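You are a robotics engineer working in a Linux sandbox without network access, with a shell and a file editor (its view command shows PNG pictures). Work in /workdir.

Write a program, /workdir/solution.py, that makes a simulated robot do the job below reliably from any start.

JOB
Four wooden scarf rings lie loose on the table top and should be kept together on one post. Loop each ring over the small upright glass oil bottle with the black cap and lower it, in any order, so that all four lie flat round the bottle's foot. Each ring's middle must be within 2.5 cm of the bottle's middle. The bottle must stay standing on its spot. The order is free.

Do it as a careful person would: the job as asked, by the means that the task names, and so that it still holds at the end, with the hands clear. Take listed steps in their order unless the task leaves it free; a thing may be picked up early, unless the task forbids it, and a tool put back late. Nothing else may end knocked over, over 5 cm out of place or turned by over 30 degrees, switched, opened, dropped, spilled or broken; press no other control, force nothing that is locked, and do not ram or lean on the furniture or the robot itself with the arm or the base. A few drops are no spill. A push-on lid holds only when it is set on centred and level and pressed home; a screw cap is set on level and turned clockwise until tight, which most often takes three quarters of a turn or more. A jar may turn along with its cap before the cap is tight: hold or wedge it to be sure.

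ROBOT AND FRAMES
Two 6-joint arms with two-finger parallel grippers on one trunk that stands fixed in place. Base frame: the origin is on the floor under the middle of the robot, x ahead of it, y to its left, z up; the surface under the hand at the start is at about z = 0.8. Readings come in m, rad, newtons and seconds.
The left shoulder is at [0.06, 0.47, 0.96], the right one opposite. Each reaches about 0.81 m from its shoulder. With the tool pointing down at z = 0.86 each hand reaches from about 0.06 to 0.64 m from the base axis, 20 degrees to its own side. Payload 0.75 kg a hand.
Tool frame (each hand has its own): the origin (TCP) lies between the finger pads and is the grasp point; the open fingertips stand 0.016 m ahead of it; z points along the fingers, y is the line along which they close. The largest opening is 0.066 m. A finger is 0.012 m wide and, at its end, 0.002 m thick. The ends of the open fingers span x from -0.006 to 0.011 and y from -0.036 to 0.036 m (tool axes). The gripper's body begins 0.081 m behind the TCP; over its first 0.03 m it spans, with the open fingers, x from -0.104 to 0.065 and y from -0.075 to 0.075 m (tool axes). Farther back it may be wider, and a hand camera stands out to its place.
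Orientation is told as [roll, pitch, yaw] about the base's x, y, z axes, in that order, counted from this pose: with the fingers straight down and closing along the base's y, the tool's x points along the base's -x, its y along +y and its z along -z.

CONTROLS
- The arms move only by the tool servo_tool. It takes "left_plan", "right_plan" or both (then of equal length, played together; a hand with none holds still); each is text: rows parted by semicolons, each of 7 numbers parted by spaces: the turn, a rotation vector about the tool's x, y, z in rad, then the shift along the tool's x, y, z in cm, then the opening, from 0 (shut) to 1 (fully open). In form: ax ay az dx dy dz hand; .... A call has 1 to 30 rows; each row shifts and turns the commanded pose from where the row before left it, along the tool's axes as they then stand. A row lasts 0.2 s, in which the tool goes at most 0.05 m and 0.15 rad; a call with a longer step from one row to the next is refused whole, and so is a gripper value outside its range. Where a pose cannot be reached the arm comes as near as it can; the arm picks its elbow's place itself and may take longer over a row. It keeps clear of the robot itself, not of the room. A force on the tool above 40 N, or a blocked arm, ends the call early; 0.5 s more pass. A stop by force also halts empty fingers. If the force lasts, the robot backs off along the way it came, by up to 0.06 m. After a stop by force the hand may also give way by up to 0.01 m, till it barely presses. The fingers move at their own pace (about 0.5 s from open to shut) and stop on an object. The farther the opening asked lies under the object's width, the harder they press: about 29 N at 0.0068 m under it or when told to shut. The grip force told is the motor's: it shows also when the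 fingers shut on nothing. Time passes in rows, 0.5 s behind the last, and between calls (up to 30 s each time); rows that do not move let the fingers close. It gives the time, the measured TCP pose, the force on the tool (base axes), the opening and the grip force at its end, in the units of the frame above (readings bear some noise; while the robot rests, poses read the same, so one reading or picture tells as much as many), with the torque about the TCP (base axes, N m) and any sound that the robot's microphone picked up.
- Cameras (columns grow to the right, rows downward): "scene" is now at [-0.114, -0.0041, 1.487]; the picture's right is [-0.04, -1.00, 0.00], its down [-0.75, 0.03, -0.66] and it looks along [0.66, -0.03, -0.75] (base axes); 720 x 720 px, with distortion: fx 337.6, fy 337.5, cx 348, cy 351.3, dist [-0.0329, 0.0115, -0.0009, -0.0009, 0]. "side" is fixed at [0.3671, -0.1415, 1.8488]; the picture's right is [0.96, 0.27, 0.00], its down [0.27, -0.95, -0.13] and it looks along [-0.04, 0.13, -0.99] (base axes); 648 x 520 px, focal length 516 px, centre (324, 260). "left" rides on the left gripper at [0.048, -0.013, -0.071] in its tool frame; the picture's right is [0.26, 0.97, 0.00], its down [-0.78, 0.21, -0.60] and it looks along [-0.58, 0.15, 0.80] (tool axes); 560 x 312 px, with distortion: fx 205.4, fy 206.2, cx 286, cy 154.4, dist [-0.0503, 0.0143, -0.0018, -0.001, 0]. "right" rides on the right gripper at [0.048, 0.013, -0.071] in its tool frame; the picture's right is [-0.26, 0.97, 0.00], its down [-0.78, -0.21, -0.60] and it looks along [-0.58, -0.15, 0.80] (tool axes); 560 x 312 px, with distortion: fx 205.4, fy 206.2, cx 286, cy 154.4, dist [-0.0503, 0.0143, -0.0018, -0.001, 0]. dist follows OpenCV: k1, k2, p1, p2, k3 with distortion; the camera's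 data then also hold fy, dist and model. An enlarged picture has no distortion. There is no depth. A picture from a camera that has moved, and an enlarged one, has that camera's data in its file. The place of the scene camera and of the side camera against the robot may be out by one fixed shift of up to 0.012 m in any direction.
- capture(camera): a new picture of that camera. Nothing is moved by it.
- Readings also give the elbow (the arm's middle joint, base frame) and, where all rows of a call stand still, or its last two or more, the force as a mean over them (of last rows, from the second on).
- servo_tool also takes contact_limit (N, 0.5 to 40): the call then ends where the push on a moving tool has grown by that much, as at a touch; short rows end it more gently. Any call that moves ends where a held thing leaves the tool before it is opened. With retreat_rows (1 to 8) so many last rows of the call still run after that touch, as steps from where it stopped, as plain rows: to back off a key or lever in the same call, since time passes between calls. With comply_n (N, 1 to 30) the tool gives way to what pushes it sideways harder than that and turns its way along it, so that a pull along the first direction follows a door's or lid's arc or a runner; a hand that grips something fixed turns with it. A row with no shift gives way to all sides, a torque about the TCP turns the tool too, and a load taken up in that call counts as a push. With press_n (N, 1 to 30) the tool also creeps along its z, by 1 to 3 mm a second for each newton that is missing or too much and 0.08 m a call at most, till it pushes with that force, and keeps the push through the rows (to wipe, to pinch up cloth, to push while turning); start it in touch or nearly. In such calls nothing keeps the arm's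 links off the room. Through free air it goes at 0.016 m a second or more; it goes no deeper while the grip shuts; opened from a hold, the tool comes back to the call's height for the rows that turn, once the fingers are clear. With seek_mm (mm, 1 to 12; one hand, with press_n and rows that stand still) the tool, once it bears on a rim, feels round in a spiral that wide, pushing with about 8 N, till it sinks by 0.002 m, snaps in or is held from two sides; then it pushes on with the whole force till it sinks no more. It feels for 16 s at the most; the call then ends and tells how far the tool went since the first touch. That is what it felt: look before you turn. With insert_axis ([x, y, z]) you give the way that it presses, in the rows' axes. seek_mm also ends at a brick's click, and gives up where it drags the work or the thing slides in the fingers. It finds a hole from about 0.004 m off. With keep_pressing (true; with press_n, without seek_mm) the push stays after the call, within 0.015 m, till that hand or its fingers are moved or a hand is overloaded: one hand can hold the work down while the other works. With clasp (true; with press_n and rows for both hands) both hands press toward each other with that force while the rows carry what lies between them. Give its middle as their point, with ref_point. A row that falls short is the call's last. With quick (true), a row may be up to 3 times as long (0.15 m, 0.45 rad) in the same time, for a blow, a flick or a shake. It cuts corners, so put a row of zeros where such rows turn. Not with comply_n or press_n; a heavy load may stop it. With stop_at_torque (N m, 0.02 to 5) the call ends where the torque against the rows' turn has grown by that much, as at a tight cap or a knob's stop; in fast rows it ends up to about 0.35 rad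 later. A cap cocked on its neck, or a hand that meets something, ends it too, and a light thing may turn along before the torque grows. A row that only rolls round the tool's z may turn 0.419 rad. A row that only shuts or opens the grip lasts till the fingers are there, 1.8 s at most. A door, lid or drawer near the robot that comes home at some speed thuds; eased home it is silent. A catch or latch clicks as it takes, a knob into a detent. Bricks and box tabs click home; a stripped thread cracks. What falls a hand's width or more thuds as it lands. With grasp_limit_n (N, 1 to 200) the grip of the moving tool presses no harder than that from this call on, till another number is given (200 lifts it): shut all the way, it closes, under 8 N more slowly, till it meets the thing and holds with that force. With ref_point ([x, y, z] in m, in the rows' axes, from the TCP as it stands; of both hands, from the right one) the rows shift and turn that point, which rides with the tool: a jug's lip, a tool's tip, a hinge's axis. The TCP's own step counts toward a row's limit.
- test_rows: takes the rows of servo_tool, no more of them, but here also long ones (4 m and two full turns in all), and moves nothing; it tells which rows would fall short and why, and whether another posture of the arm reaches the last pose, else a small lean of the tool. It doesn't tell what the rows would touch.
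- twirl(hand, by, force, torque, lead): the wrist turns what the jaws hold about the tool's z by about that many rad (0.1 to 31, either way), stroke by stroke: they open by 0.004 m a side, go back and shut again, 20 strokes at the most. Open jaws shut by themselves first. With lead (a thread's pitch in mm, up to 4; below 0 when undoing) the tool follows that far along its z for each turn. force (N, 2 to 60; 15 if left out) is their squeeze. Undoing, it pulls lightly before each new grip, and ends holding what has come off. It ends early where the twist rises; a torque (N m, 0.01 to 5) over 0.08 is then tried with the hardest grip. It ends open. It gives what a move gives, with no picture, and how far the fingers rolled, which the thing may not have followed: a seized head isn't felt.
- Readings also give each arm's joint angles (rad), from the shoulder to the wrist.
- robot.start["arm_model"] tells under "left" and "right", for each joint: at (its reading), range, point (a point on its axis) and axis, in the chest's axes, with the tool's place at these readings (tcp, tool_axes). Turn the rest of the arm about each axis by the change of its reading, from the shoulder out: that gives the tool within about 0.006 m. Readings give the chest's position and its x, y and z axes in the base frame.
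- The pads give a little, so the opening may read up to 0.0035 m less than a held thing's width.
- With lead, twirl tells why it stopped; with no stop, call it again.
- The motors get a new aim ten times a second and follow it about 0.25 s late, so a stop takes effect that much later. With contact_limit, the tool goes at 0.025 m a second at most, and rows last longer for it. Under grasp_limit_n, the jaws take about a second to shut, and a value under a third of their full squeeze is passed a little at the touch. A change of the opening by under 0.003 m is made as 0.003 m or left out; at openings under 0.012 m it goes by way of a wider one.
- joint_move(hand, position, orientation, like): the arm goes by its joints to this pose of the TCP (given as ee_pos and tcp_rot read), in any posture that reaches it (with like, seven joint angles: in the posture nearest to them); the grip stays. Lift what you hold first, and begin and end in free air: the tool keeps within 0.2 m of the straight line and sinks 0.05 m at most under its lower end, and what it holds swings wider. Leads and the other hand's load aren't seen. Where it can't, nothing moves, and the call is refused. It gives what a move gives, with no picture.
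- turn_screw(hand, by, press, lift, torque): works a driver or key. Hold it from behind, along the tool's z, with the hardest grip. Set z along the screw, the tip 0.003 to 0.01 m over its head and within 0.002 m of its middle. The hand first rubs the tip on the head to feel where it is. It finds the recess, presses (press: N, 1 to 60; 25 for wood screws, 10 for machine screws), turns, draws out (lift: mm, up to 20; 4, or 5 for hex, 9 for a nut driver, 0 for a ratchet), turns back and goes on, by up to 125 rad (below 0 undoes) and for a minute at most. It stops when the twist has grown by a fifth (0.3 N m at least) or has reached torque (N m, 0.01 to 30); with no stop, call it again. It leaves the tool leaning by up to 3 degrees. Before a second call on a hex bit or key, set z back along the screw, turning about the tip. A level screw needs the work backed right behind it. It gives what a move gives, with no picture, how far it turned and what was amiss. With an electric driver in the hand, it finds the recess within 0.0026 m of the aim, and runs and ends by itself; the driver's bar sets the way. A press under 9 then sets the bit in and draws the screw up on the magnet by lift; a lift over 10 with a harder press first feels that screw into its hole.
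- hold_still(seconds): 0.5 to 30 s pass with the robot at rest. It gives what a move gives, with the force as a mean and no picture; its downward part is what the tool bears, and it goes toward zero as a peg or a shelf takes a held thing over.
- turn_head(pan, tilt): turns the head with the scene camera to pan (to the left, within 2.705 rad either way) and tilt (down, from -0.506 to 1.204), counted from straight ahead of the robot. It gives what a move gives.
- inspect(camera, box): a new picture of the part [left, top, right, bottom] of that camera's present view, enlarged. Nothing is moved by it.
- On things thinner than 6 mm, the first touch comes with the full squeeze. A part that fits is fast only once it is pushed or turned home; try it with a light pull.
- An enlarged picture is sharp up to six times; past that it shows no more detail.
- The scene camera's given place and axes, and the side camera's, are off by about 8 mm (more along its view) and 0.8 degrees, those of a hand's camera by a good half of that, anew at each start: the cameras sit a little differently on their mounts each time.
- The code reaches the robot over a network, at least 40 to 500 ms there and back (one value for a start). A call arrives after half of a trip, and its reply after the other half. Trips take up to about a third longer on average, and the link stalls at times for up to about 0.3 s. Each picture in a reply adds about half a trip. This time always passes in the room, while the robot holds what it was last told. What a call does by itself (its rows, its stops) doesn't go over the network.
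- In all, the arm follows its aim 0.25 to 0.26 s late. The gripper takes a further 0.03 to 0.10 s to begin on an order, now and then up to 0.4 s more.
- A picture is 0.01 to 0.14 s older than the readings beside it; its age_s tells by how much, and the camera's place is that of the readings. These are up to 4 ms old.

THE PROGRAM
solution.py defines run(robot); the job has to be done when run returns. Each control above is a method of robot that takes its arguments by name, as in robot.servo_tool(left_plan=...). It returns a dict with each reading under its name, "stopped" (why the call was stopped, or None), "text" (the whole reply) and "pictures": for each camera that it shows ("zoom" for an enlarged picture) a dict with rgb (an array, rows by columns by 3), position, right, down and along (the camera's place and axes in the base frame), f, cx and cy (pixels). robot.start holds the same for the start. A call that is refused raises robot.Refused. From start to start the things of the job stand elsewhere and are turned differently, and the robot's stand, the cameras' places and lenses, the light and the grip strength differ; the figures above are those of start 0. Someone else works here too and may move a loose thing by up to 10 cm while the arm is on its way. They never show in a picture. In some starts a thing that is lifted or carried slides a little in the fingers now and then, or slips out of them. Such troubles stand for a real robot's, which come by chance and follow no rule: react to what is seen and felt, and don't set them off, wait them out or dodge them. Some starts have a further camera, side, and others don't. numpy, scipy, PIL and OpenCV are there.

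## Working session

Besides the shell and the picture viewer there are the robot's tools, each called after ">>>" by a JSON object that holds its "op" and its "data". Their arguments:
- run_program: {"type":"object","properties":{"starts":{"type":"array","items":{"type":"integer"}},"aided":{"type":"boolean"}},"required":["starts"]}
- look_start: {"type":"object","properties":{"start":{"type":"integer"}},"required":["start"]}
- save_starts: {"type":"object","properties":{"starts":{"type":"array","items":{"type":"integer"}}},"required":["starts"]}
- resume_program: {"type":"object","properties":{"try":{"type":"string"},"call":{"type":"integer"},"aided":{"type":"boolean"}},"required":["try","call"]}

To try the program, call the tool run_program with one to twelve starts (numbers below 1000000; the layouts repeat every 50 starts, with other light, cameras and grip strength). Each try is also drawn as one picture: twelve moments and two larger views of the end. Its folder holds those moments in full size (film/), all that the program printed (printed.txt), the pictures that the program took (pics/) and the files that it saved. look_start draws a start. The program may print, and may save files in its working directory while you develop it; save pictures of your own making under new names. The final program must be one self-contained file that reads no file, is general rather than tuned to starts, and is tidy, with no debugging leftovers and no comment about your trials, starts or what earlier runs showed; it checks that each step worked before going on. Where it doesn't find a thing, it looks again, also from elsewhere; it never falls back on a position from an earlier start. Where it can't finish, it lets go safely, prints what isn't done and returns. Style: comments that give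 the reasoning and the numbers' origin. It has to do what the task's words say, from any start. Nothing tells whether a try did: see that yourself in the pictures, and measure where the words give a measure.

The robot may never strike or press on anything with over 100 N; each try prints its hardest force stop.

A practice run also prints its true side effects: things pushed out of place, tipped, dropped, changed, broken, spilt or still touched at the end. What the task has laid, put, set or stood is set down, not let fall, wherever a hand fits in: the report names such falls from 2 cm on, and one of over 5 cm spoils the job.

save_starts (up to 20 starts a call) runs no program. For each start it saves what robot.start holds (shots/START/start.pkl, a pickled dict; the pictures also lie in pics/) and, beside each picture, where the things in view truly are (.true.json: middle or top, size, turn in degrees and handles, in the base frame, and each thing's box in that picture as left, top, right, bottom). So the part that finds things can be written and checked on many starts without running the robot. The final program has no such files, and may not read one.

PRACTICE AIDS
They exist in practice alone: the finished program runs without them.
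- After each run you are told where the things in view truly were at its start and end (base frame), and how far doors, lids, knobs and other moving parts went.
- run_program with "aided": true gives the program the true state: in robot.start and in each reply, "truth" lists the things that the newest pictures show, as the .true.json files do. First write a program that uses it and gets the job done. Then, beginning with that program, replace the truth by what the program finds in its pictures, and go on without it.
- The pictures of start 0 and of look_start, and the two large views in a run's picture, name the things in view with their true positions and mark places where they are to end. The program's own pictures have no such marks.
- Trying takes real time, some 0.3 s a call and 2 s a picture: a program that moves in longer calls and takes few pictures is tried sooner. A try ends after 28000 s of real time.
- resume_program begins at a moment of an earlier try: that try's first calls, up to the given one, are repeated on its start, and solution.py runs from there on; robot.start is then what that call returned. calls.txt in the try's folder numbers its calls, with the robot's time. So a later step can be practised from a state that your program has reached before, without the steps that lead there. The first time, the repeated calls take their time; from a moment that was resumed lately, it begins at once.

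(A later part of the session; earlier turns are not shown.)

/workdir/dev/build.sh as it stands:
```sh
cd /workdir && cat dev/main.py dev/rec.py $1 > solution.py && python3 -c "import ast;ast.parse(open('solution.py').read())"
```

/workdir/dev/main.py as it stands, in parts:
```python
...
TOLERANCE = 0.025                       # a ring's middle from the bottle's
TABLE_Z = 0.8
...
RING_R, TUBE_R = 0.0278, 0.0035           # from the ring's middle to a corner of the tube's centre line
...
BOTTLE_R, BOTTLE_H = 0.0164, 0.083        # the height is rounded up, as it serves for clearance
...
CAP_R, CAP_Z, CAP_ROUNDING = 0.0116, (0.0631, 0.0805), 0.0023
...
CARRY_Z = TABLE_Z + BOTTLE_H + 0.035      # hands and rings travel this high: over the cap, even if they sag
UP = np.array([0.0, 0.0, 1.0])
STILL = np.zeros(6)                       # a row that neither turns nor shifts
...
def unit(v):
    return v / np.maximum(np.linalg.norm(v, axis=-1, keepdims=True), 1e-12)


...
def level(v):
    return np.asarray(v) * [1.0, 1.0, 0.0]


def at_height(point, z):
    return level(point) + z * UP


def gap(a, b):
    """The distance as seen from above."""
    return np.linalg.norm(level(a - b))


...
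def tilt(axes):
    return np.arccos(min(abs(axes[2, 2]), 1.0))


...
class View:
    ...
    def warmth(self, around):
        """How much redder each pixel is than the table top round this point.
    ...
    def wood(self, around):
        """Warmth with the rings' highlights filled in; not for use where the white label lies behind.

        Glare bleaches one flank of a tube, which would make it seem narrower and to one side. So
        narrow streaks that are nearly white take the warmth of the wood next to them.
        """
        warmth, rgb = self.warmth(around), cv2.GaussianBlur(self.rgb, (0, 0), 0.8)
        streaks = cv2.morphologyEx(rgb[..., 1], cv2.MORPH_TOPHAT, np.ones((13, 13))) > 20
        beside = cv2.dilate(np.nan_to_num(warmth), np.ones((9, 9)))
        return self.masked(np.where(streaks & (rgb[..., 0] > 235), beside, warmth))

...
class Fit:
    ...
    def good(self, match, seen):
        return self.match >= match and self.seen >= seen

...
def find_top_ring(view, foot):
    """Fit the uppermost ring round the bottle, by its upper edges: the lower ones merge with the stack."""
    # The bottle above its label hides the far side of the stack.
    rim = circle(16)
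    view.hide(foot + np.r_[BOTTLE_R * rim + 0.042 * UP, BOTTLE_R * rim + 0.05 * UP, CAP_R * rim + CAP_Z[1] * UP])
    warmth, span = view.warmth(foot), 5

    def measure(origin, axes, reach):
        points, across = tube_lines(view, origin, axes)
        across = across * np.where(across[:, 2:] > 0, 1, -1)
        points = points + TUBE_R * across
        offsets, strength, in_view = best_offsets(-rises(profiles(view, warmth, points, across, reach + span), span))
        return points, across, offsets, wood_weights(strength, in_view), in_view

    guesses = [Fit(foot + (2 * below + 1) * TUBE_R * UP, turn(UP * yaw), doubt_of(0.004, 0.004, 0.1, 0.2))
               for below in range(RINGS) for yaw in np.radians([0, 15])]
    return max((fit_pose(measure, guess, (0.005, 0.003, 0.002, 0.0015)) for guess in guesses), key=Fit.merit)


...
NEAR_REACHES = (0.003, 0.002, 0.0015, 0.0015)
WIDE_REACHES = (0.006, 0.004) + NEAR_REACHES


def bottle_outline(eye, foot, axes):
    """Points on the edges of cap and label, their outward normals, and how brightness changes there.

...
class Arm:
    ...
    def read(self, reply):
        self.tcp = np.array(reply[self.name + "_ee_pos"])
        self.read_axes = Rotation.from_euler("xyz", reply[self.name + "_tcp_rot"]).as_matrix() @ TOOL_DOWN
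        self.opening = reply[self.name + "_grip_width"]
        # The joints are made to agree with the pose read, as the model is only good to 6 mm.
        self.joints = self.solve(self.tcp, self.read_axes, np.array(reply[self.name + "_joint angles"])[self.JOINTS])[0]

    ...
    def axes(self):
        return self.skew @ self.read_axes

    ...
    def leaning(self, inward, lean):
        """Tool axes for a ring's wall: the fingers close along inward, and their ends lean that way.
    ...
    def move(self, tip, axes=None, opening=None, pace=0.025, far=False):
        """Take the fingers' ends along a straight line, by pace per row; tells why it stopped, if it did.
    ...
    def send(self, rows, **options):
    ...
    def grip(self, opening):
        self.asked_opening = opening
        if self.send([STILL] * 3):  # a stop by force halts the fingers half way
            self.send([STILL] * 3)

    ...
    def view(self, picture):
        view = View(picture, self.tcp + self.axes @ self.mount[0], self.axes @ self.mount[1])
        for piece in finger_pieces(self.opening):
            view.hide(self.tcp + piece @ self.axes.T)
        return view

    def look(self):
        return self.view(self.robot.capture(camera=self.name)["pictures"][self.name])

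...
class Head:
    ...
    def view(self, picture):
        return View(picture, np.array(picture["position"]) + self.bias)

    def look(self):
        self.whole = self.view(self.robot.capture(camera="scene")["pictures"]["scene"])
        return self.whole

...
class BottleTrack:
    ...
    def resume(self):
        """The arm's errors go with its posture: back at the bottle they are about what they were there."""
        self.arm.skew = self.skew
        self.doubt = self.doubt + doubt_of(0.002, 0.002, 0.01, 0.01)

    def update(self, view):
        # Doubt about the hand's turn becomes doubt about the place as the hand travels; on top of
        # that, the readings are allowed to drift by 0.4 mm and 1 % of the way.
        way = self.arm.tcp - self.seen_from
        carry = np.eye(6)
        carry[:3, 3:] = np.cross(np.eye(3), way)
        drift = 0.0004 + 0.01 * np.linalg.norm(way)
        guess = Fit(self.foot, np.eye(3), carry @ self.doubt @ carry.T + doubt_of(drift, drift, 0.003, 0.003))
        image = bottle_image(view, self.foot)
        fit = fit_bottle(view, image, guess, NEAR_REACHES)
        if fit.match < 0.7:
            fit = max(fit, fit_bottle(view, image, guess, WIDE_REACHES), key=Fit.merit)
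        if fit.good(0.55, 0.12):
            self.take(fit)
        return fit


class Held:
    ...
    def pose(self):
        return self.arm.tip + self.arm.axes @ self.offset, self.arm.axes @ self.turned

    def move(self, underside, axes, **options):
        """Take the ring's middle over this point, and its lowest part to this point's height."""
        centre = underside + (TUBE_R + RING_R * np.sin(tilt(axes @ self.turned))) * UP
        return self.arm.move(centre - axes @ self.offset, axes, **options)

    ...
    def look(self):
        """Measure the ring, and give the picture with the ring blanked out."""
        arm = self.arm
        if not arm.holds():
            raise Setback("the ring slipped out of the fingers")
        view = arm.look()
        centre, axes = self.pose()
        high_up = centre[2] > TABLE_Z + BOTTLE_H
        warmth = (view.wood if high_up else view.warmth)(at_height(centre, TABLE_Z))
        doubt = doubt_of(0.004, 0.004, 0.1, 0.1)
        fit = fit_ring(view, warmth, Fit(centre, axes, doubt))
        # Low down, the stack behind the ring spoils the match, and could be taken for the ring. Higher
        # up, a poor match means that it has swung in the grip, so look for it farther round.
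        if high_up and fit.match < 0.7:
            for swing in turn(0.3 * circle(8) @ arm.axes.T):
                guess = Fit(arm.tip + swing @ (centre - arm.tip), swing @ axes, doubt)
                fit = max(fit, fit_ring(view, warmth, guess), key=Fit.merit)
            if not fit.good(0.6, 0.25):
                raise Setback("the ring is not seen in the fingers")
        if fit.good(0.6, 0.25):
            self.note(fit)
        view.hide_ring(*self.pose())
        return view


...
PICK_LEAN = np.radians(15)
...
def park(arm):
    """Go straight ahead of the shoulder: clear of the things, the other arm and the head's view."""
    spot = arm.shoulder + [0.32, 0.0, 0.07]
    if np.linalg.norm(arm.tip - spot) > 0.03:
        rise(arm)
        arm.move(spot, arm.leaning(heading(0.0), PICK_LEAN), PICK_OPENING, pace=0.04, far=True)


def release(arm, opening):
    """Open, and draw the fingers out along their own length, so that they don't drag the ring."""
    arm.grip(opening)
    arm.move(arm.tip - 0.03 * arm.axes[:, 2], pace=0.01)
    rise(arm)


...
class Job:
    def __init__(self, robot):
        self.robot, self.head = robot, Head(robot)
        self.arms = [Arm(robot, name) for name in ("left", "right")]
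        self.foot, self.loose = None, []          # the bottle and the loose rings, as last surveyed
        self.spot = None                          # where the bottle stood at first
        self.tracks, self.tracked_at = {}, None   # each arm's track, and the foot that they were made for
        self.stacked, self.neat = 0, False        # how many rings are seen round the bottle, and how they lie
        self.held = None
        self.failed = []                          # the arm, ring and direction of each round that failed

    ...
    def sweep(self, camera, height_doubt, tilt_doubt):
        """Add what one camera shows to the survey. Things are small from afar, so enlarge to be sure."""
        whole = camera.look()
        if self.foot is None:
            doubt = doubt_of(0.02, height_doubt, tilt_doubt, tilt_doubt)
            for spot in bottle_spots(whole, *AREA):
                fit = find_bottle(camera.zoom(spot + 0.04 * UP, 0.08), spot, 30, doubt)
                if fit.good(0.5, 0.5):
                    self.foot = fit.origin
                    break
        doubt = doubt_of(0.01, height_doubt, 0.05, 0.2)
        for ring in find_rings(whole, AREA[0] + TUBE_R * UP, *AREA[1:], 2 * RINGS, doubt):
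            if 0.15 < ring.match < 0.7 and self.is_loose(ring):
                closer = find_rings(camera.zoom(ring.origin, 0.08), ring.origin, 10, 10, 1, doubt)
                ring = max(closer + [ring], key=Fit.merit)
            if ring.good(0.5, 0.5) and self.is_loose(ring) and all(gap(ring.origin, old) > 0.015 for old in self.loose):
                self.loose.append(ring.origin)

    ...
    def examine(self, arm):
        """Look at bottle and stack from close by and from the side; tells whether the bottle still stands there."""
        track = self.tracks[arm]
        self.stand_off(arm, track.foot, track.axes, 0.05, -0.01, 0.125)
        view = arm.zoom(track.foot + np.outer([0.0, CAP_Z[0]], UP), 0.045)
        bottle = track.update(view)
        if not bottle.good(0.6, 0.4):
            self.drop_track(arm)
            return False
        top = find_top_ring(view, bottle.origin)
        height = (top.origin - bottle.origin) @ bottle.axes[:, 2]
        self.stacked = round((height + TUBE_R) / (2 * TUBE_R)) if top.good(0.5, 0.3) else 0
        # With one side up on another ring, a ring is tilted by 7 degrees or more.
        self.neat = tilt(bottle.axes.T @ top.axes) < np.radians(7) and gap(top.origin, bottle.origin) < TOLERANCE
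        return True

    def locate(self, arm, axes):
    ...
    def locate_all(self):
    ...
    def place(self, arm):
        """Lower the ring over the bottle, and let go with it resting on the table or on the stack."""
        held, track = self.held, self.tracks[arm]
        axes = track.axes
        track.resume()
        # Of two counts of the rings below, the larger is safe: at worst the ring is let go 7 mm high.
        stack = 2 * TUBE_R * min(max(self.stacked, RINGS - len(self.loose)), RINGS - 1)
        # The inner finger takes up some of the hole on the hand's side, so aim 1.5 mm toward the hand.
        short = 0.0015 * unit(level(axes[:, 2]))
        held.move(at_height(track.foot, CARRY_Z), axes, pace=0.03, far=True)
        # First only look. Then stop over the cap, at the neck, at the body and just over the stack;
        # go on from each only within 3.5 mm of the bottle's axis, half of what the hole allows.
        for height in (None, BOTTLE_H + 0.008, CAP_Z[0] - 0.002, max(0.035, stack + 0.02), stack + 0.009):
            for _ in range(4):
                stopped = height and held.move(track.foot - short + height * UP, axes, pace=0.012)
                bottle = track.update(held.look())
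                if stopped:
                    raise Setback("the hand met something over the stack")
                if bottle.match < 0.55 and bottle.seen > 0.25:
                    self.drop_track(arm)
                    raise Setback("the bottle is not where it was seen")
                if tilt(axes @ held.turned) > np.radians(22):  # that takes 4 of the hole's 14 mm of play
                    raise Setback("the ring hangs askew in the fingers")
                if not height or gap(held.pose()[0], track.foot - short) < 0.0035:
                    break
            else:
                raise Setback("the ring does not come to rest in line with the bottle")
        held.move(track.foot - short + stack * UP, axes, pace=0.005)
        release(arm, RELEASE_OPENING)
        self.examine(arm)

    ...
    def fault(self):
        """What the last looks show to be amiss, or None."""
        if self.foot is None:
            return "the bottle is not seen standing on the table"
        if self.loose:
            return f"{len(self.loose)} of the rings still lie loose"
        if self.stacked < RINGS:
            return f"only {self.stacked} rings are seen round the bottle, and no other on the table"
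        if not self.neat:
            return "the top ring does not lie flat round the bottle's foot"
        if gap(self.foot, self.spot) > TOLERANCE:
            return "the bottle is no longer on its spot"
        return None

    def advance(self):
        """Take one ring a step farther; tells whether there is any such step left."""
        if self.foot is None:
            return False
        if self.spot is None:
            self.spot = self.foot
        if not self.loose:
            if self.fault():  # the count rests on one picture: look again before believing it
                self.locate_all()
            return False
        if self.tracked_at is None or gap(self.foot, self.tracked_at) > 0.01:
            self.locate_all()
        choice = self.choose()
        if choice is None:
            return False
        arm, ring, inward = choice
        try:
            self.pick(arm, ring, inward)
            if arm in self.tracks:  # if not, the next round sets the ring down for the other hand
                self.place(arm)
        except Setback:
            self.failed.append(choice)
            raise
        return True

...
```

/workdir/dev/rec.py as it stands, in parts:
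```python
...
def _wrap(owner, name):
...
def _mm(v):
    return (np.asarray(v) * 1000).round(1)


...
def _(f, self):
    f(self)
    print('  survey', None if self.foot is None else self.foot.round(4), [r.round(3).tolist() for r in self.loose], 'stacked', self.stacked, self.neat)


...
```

```bash
cd /workdir; python3 - <<'E'
p=open('dev/main.py').read()
def rep(a,b):
    global p
    assert p.count(a)==1,(p.count(a),a)
    p=p.replace(a,b)
rep('''        """Warmth with the rings' highlights filled in; not for use where the white label lies behind.

        Glare bleaches one flank of a tube, which would make it seem narrower and to one side. So
        narrow streaks that are nearly white take the warmth of the wood next to them.
''','''        """Warmth with the rings' highlights filled in.

        Glare bleaches one flank of a tube, which would make it seem narrower and to one side. So
        nearly white streaks, narrower than a tube close by (15 pixels), count as the wood next to them.
''')
rep("warmth, span = view.warmth(foot), 5","warmth, span = view.wood(foot), 5")
rep('''WIDE_REACHES = (0.006, 0.004) + NEAR_REACHES
''','''WIDE_REACHES = (0.006, 0.004) + NEAR_REACHES
# Where the label is as bright as the table, its sides and its lower edge don't show, and the cap may
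# glare; half of the outline is left even then. A fit to the wrong place matches less.
BOTTLE_MATCH = 0.5
''')
rep("if fit.good(0.55, 0.12):","if fit.good(BOTTLE_MATCH, 0.12):")
rep('''                if fit.good(0.5, 0.5):
                    self.foot''','''                if fit.good(BOTTLE_MATCH, 0.5):
                    self.foot''')
rep('''            if fit.good(0.5, 0.5):
                self.tracks''','''            if fit.good(BOTTLE_MATCH, 0.5):
                self.tracks''')
rep("if not bottle.good(0.6, 0.4):","if not bottle.good(BOTTLE_MATCH, 0.4):")
rep('''        # First only look. Then stop over the cap, at the neck, at the body and just over the stack;
        # go on from each only within 3.5 mm of the bottle's axis, half of what the hole allows.
        for height in (None, BOTTLE_H + 0.008, CAP_Z[0] - 0.002, max(0.035, stack + 0.02), stack + 0.009):
            for _ in range(4):
                stopped = height and held.move(track.foot - short + height * UP, axes, pace=0.012)
''','''        track.update(held.look())
        # Stop over the cap, at the neck, at the body and just over the stack. Go on from each only
        # within 3.5 mm of the aim, which is half of what the hole allows.
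        for height in (BOTTLE_H + 0.008, CAP_Z[0] - 0.002, max(0.035, stack + 0.02), stack + 0.009):
            for _ in range(4):
                stopped = held.move(track.foot - short + height * UP, axes, pace=0.012)
''')
rep("if bottle.match < 0.55 and bottle.seen > 0.25:","if bottle.match < BOTTLE_MATCH and bottle.seen > 0.25:")
rep("if not height or gap(held.pose()[0], track.foot - short) < 0.0035:","if gap(held.pose()[0], track.foot - short) < 0.0035:")
rep('''        # Low down, the stack behind the ring spoils the match, and could be taken for the ring. Higher
        # up, a poor match means that it has swung in the grip, so look for it farther round.
''','''        # Low down, a poor match comes from the stack behind the ring. High up it means that the ring
        # has swung in the grip, so look for it farther round.
''')
rep('''        high_up = centre[2] > TABLE_Z + BOTTLE_H
''','''        high_up = centre[2] > TABLE_Z + BOTTLE_H  # lower, the white label would pass for glare on the ring
''')
rep('''        if not self.loose:
            if self.fault():  # the count rests on one picture: look again before believing it
                self.locate_all()
            return False
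        if self.tracked_at is None or gap(self.foot, self.tracked_at) > 0.01:
            self.locate_all()
''','''        if self.tracked_at is None or gap(self.foot, self.tracked_at) > 0.01:
            self.locate_all()
        if not self.loose:
            for arm, track in list(self.tracks.items()):
                if self.fault():  # that rests on one picture: look again, from each side, before believing it
                    track.resume()
                    self.examine(arm)
                    park(arm)
            return False
''')
open('dev/main.py','w').write(p)
E
cat > dev/inj_off.py <<'E'


_N = [0]
@_wrap(Held, 'move')
def _(f, self, underside, axes, **kw):
    if kw.get('pace') == 0.005:
        _N[0] += 1
        shift = np.array([0.0, 0.0, 0.0]) + (-1) ** _N[0] * 0.0055 * unit(level(axes[:, 0])) * np.sign(axes[0, 0])
        f(self, underside + shift + 0.008 * UP, axes, **kw)
        underside = underside + shift
    return f(self, underside, axes, **kw)

@_wrap(Job, 'survey')
def _(f, self):
    f(self)
    r = self.robot.capture(camera='scene')
    print('TILTS', [(t['centre'], t['tilt']) for t in r.get('truth') or [] if 'ring' in t['name'] and gap(np.array(t['centre']), self.foot) < 0.04])
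E
sh dev/build.sh dev/inj_off.py
```

```text
(no output)
```

>>> {"op": "run_program", "data": {"starts": [36,37], "aided": true}}

```text
start 36: the program ran to its end; ended at 222 s after 173 calls; force stops 0; side effects: none; picture: runs/020_start36/film.png
truly, at the start (base frame, m): wooden scarf ring middle [0.4, 0.233, 0.803], turned 56.0 degrees; sorting table top [0.805, 0.475, 0.8], turned -90.0 degrees; wooden scarf ring middle [0.386, -0.223, 0.803], turned -165.0 degrees; wooden scarf ring middle [0.372, -0.032, 0.803], turned 124.0 degrees; wooden scarf ring middle [0.249, 0.111, 0.803], turned -13.0 degrees; lid middle [0.475, 0.07, 0.874], turned -90.0 degrees; oil dropper bottle middle [0.475, 0.07, 0.84], turned -90.0 degrees
truly, at the end (base frame, m): wooden scarf ring middle [0.472, 0.069, 0.817], turned 38.0 degrees; sorting table top [0.805, 0.475, 0.8], turned -90.0 degrees; wooden scarf ring middle [0.473, 0.074, 0.803], turned -146.0 degrees; wooden scarf ring middle [0.482, 0.068, 0.825], turned 126.0 degrees; wooden scarf ring middle [0.481, 0.078, 0.811], turned -1.0 degrees; lid middle [0.477, 0.072, 0.874], turned -88.0 degrees
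truly, parts that move: middle table drawer slides from 0 (shut) to 300 (open) mm: 0 at the start, 0 to 0 on the way, 0 at the end
TILTS []
TILTS [([0.473, 0.074, 0.803], 0)]
TILTS [([0.473, 0.074, 0.803], 0), ([0.481, 0.078, 0.81], 2)]
TILTS [([0.472, 0.069, 0.817], 14), ([0.473, 0.074, 0.803], 0), ([0.481, 0.078, 0.811], 2)]
TILTS [([0.472, 0.069, 0.817], 10), ([0.473, 0.074, 0.803], 0), ([0.482, 0.068, 0.825], 8), ([0.481, 0.078, 0.811], 2)]
Done: the four rings lie flat round the foot of the standing bottle.

start 37: the program ran to its end; ended at 241 s after 157 calls; force stops 0; side effects: none; picture: runs/020_start37/film.png
truly, at the start (base frame, m): wooden scarf ring middle [0.51, 0.163, 0.803], turned 30.0 degrees; sorting table top [0.805, 0.425, 0.8], turned -90.0 degrees; wooden scarf ring middle [0.438, -0.276, 0.803], turned 40.0 degrees; wooden scarf ring middle [0.285, -0.084, 0.803], turned 60.0 degrees; wooden scarf ring middle [0.311, 0.207, 0.803], turned -159.0 degrees; lid middle [0.475, 0.02, 0.874], turned -90.0 degrees; oil dropper bottle middle [0.475, 0.02, 0.84], turned -90.0 degrees
truly, at the end (base frame, m): wooden scarf ring middle [0.483, 0.026, 0.824], turned 27.0 degrees; sorting table top [0.805, 0.425, 0.8], turned -90.0 degrees; wooden scarf ring middle [0.48, 0.019, 0.81], turned 61.0 degrees; wooden scarf ring middle [0.474, 0.025, 0.818], turned 63.0 degrees; wooden scarf ring middle [0.47, 0.018, 0.803], turned -151.0 degrees; square scarf middle [0.718, 0.64, 0.814], its own corners [[0.471, 0.883, 0.814], [0.477, 0.402, 0.814], [0.963, 0.393, 0.815], [0.965, 0.888, 0.814]], 97% lying open; pressing mat middle [0.717, 0.64, 0.806], turned -90.0 degrees
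TILTS []
TILTS [([0.469, 0.017, 0.803], 0)]
TILTS [([0.48, 0.018, 0.81], 3), ([0.47, 0.017, 0.803], 0)]
TILTS [([0.48, 0.019, 0.81], 2), ([0.474, 0.024, 0.817], 3), ([0.47, 0.018, 0.803], 0)]
TILTS [([0.483, 0.026, 0.824], 5), ([0.48, 0.019, 0.81], 3), ([0.474, 0.025, 0.818], 3), ([0.47, 0.018, 0.803], 0)]
Done: the four rings lie flat round the foot of the standing bottle.
```

```bash
cd /workdir; python3 - <<'E'
p=open('dev/main.py').read()
def rep(a,b):
    global p
    assert p.count(a)==1,(p.count(a),a)
    p=p.replace(a,b)
rep('''        self.stacked, self.neat = 0, False        # how many rings are seen round the bottle, and how they lie
''','''        self.stacked = 0                          # how many rings are seen round the bottle
        self.top_offset, self.top_tilt = np.zeros(3), 0.0  # and how the uppermost of them lies
''')
rep('''        height = (top.origin - bottle.origin) @ bottle.axes[:, 2]
        self.stacked = round((height + TUBE_R) / (2 * TUBE_R)) if top.good(0.5, 0.3) else 0
        # With one side up on another ring, a ring is tilted by 7 degrees or more.
        self.neat = tilt(bottle.axes.T @ top.axes) < np.radians(7) and gap(top.origin, bottle.origin) < TOLERANCE
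        return True
''','''        self.stacked, self.top_offset = 0, np.zeros(3)
        if top.good(0.5, 0.3):
            middle = (top.origin - bottle.origin) @ bottle.axes
            self.stacked = round((middle[2] + TUBE_R) / (2 * TUBE_R))
            self.top_offset, self.top_tilt = level(top.origin - bottle.origin), tilt(bottle.axes.T @ top.axes)
        return True
''')
rep('''        if not self.neat:
''','''        # With one side a tube's width too high, a ring is tilted by 7 degrees.
        if self.top_tilt > np.radians(7) or np.linalg.norm(self.top_offset) > TOLERANCE:
''')
rep('''        # The inner finger takes up some of the hole on the hand's side, so aim 1.5 mm toward the hand.
        short = 0.0015 * unit(level(axes[:, 2]))
        held.move''','''
        def aim(height):
            # The inner finger takes up some of the hole on the hand's side, so keep 1.5 mm toward the
            # hand. A ring a centimetre off the one below tips off it, so end part way toward that one.
            toward_top = 0.4 * self.top_offset if height < stack + 0.01 else 0.0
            return track.foot - 0.0015 * unit(level(axes[:, 2])) + toward_top + height * UP

        held.move''')
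rep("stopped = held.move(track.foot - short + height * UP, axes, pace=0.012)","stopped = held.move(aim(height), axes, pace=0.012)")
rep("if gap(held.pose()[0], track.foot - short) < 0.0035:","if gap(held.pose()[0], aim(height)) < 0.0035:")
rep("held.move(track.foot - short + stack * UP, axes, pace=0.005)","held.move(aim(stack), axes, pace=0.005)")
open('dev/main.py','w').write(p)
r=open('dev/rec.py').read()
r=r.replace("self.stacked, self.neat)","self.stacked, _mm(self.top_offset), round(np.degrees(self.top_tilt), 1))")
open('dev/rec.py','w').write(r)
E
cat > dev/inj_drop.py <<'E'


def _slip(arm):
    arm.asked_opening = 0.016; arm.send([STILL] * 3); arm.asked_opening = 0.0; arm.send([STILL] * 3)

def _truth(job, tag):
    r = job.robot.capture(camera='scene')
    print(tag, [(t['centre'], t['tilt']) for t in r.get('truth') or [] if 'ring' in t['name'] or 'bottle' in t['name']])

_K = [0]
@_wrap(Job, 'place')
def _(f, self, arm):
    _K[0] += 1
    kind = _PLAN.get(_K[0])
    held, track = self.held, self.tracks[arm]
    inward = unit(level(track.axes[:, 2]))
    if kind == 'lift':
        _slip(arm)
    elif kind in ('cap', 'offcap', 'beside'):
        track.resume()
        off = dict(cap=0.0, offcap=0.02, beside=0.045)[kind]
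        held.move(at_height(track.foot - off * inward, CARRY_Z), track.axes, pace=0.03, far=True)
        held.move(track.foot - off * inward + 0.095 * UP, track.axes)
        _slip(arm)
    elif kind == 'lean':
        track.resume()
        held.move(at_height(track.foot - 0.053 * inward, CARRY_Z), track.axes, pace=0.03, far=True)
        held.move(track.foot - 0.053 * inward + (0.007 * self.stacked + 0.002) * UP, track.axes, pace=0.012)
        release(arm, 0.014); arm.grip(0.0)
    elif kind in ('onto', 'onto2'):
        others = [r for r in self.loose if gap(r, held.pose()[0]) > 0.04]
        other = min(others, key=lambda r: gap(r, arm.shoulder))
        inward = unit(level(other - arm.shoulder)); axes = arm.leaning(inward, PICK_LEAN)
        spot = other - dict(onto=0.035, onto2=0.015)[kind] * inward
        held.move(at_height(spot, CARRY_Z), axes, pace=0.03, far=True)
        held.move(at_height(spot, 0.815), axes, pace=0.012)
        release(arm, 0.014); arm.grip(0.0)
    if kind:
        _truth(self, 'INJECTED ' + kind)
        held.look()
    f(self, arm)

@_wrap(Job, 'work')
def _(f, self):
    f(self)
    _truth(self, 'END')
E
(echo; echo "_PLAN = {1: 'lift', 2: 'onto', 5: 'lean', 7: 'cap'}") > dev/plan.py; sh dev/build.sh "dev/inj_drop.py dev/plan.py"
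```

```text
(no output)
```

>>> {"op": "run_program", "data": {"starts": [38,39,52], "aided": true}}

```text
start 38: the program ran to its end; ended at 445 s after 334 calls; force stops 0; side effects: scarf ring was dropped, not set down; picture: runs/021_start38/film.png
truly, at the start (base frame, m): wooden scarf ring middle [0.364, 0.194, 0.803], turned -102.0 degrees; sorting table top [0.805, 0.375, 0.8], turned -90.0 degrees; wooden scarf ring middle [0.493, -0.152, 0.803], turned -130.0 degrees; wooden scarf ring middle [0.288, -0.129, 0.803], turned 81.0 degrees; wooden scarf ring middle [0.257, 0.155, 0.803], turned -175.0 degrees; lid middle [0.475, -0.03, 0.874], turned -90.0 degrees; oil dropper bottle middle [0.475, -0.03, 0.84], turned -90.0 degrees; right table drawer middle [0.388, -0.162, 0.676], slid to 0.0 (shut 0.0, open 0.3); middle table drawer middle [0.389, 0.375, 0.676], slid to 0.0 (shut 0.0, open 0.3)
truly, at the end (base frame, m): wooden scarf ring middle [0.476, -0.031, 0.803], turned -100.0 degrees; sorting table top [0.805, 0.375, 0.8], turned -90.0 degrees; wooden scarf ring middle [0.476, -0.032, 0.824], turned -92.0 degrees; wooden scarf ring middle [0.479, -0.031, 0.817], turned 111.0 degrees; wooden scarf ring middle [0.475, -0.031, 0.81], turned -130.0 degrees; middle table drawer middle [0.389, 0.375, 0.676], slid to 0.0 (shut 0.0, open 0.3); square scarf middle [0.718, 0.59, 0.814], its own corners [[0.471, 0.833, 0.814], [0.477, 0.352, 0.814], [0.963, 0.343, 0.815], [0.965, 0.838, 0.814]], 97% lying open; pressing mat middle [0.717, 0.59, 0.806], turned -90.0 degrees
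truly, parts that move: right table drawer slides from 0 (shut) to 300 (open) mm: 0 at the start, 0 to 0 on the way, 0 at the end; middle table drawer slides from 0 (shut) to 300 (open) mm: 0 at the start, 0 to 0 on the way, 0 at the end
INJECTED lift [([0.364, 0.194, 0.803], 0), ([0.493, -0.152, 0.803], 0), ([0.288, -0.129, 0.803], 0), ([0.26, 0.16, 0.803], 0), ([0.475, -0.03, 0.84], 0)]
Starting afresh: the ring slipped out of the fingers
INJECTED onto [([0.364, 0.194, 0.803], 0), ([0.493, -0.152, 0.803], 0), ([0.469, -0.174, 0.808], 9), ([0.26, 0.16, 0.803], 0), ([0.475, -0.03, 0.84], 0)]
Starting afresh: the ring slipped out of the fingers
Starting afresh: the fingers did not shut on the ring
Starting afresh: the ring slipped out of the fingers
Starting afresh: the fingers did not shut on the ring
Starting afresh: the ring is no longer under the hand
Starting afresh: the ring is no longer under the hand
INJECTED lean [([0.476, -0.031, 0.803], 0), ([0.499, -0.149, 0.803], 0), ([0.444, -0.066, 0.811], 16), ([0.475, -0.031, 0.81], 0), ([0.475, -0.03, 0.84], 0)]
Starting afresh: the ring slipped out of the fingers
Starting afresh: the ring hangs askew in the fingers
INJECTED cap [([0.476, -0.031, 0.803], 0), ([0.499, -0.149, 0.803], 0), ([0.478, -0.031, 0.817], 0), ([0.475, -0.031, 0.81], 0), ([0.475, -0.03, 0.84], 0)]
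Starting afresh: the ring slipped out of the fingers
END [([0.476, -0.031, 0.803], 0), ([0.476, -0.032, 0.824], 0), ([0.479, -0.031, 0.817], 0), ([0.475, -0.031, 0.81], 0)]
Done: the four rings lie flat round the foot of the standing bottle.

start 39: the program ran to its end; ended at 418 s after 308 calls; force stops 2, the hardest at 40 N; side effects: scarf ring was dropped, not set down; picture: runs/021_start39/film.png
truly, at the start (base frame, m): wooden scarf ring middle [0.443, 0.169, 0.803], turned 132.0 degrees; sorting table top [0.805, 0.475, 0.8], turned -90.0 degrees; wooden scarf ring middle [0.405, -0.274, 0.803], turned 51.0 degrees; wooden scarf ring middle [0.409, -0.116, 0.803], turned -166.0 degrees; wooden scarf ring middle [0.316, 0.31, 0.803], turned -144.0 degrees; lid middle [0.475, 0.07, 0.874], turned -90.0 degrees; oil dropper bottle middle [0.475, 0.07, 0.84], turned -90.0 degrees
truly, at the end (base frame, m): wooden scarf ring middle [0.476, 0.07, 0.803], turned 115.0 degrees; sorting table top [0.805, 0.475, 0.8], turned -90.0 degrees; wooden scarf ring middle [0.475, 0.07, 0.824], turned 34.0 degrees; wooden scarf ring middle [0.479, 0.068, 0.817], turned -150.0 degrees; wooden scarf ring middle [0.474, 0.071, 0.81], turned 174.0 degrees
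INJECTED lift [([0.443, 0.169, 0.803], 0), ([0.405, -0.274, 0.803], 0), ([0.409, -0.116, 0.803], 0), ([0.316, 0.315, 0.803], 0), ([0.475, 0.07, 0.84], 0)]
Starting afresh: the ring slipped out of the fingers
INJECTED onto [([0.443, 0.169, 0.803], 0), ([0.384, -0.139, 0.808], 9), ([0.409, -0.116, 0.803], 0), ([0.316, 0.315, 0.803], 0), ([0.475, 0.07, 0.84], 0)]
Starting afresh: the ring slipped out of the fingers
Starting afresh: the hand met something over the stack
INJECTED lean [([0.475, 0.07, 0.803], 0), ([0.289, -0.02, 0.808], 9), ([0.311, 0.003, 0.803], 0), ([0.437, 0.106, 0.807], 8), ([0.475, 0.07, 0.84], 0)]
Starting afresh: the ring slipped out of the fingers
INJECTED cap [([0.476, 0.07, 0.803], 0), ([0.304, -0.006, 0.803], 0), ([0.479, 0.067, 0.817], 1), ([0.474, 0.071, 0.81], 0), ([0.475, 0.07, 0.84], 0)]
Starting afresh: the ring slipped out of the fingers
Starting afresh: the hand met something over the stack
END [([0.476, 0.07, 0.803], 0), ([0.475, 0.07, 0.824], 0), ([0.479, 0.068, 0.817], 0), ([0.474, 0.071, 0.81], 0)]
Not done: only 2 rings are seen round the bottle, and no other on the table.

start 52: the program ran to its end; ended at 333 s after 265 calls; force stops 0; side effects: scarf ring was dropped, not set down; picture: runs/021_start52/film.png
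truly, at the start (base frame, m): wooden scarf ring middle [0.47, 0.246, 0.803], turned -91.0 degrees; sorting table top [0.805, 0.425, 0.8], turned -90.0 degrees; wooden scarf ring middle [0.456, -0.101, 0.803], turned 161.0 degrees; wooden scarf ring middle [0.247, -0.006, 0.803], turned -22.0 degrees; wooden scarf ring middle [0.34, 0.215, 0.803], turned -114.0 degrees; lid middle [0.475, 0.02, 0.874], turned -90.0 degrees; oil dropper bottle middle [0.475, 0.02, 0.84], turned -90.0 degrees
truly, at the end (base frame, m): wooden scarf ring middle [0.476, 0.019, 0.803], turned -95.0 degrees; sorting table top [0.805, 0.425, 0.8], turned -90.0 degrees; wooden scarf ring middle [0.478, 0.015, 0.824], turned 112.0 degrees; wooden scarf ring middle [0.477, 0.027, 0.818], turned -62.0 degrees; wooden scarf ring middle [0.476, 0.02, 0.81], turned -69.0 degrees; square scarf middle [0.718, 0.64, 0.814], its own corners [[0.471, 0.883, 0.814], [0.477, 0.402, 0.814], [0.963, 0.393, 0.815], [0.965, 0.888, 0.814]], 97% lying open; pressing mat middle [0.717, 0.64, 0.806], turned -90.0 degrees
truly, parts that move: right table drawer slides from 0 (shut) to 300 (open) mm: 0 at the start, 0 to 0 on the way, 0 at the end
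INJECTED lift [([0.47, 0.246, 0.803], 0), ([0.456, -0.101, 0.803], 0), ([0.247, -0.006, 0.803], 0), ([0.342, 0.218, 0.803], 0), ([0.475, 0.02, 0.84], 0)]
Starting afresh: the ring slipped out of the fingers
INJECTED onto [([0.47, 0.246, 0.803], 0), ([0.456, -0.101, 0.803], 0), ([0.434, -0.122, 0.808], 10), ([0.342, 0.218, 0.803], 0), ([0.475, 0.02, 0.84], 0)]
Starting afresh: the ring slipped out of the fingers
Starting afresh: the ring slipped out of the fingers
INJECTED lean [([0.476, 0.019, 0.803], 0), ([0.445, -0.019, 0.811], 16), ([0.424, -0.034, 0.811], 16), ([0.476, 0.02, 0.81], 0), ([0.476, 0.019, 0.84], 0)]
Starting afresh: the ring slipped out of the fingers
INJECTED cap [([0.476, 0.019, 0.803], 0), ([0.478, 0.015, 0.824], 10), ([0.477, 0.027, 0.818], 1), ([0.476, 0.02, 0.81], 0), ([0.477, 0.021, 0.84], 0)]
Starting afresh: the ring slipped out of the fingers
END [([0.476, 0.019, 0.803], 0), ([0.478, 0.015, 0.824], 10), ([0.477, 0.027, 0.818], 1), ([0.476, 0.02, 0.81], 0)]
Not done: only 2 rings are seen round the bottle, and no other on the table.
```

```bash
cd /workdir; ls; ls dev runs; wc -l dev/main.py; cat dev/build.sh
```

```text
dev
pics
runs
shots
solution.py
start0
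dev:
b1.py
b2.py
b3.py
b4.py
base.py
build.sh
cent.py
core.py
core_v1.py
dbg.py
dims.py
dims2.py
exp1.py
exp2.py
fitarm.py
fitarm2.py
g1.py
g2.py
g3.py
g4.pkl
g4.py
g5.py
g6.npy
g6.py
g7.py
inj_drop.py
inj_off.py
job.py
job_v1.py
kin.py
m1.png
m2.png
m3.png
main.py
mont.py
plan.py
rec.py
ringcases.pkl
scan.py
showlog.py
solution_015.py
stops.py
summ.py
t1.py
t2.py
t3.py
t4.py
t5.py
t6.py
t7.py
topcases.pkl
truth.py
views.py
vis.py
zs.py

runs:
003_start0
004_start0
005_start0
005_start2
006_start1
006_start11
006_start5
007_start0
008_start0
009_start2
009_start3
010_start0
010_start1
010_start2
010_start3
011_start10
011_start11
011_start4
011_start5
011_start6
011_start7
011_start8
011_start9
012_start11
012_start5
012_start6
012_start7
012_start8
012_start9
013_start11
013_start12
013_start13
013_start14
013_start15
013_start16
013_start17
013_start18
013_start19
013_start20
014_start11
014_start20
015_start21
015_start22
015_start23
015_start24
015_start25
015_start26
015_start27
015_start28
015_start29
015_start30
015_start31
015_start32
016_start33
016_start34
016_start35
019_start34
019_start51
019_start59
019_start62
019_start73
019_start79
020_start36
020_start37
021_start38
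021_start39
021_start52
1173 dev/main.py
cd /workdir && cat dev/main.py dev/rec.py $1 > solution.py && python3 -c "import ast;ast.parse(open('solution.py').read())"
```

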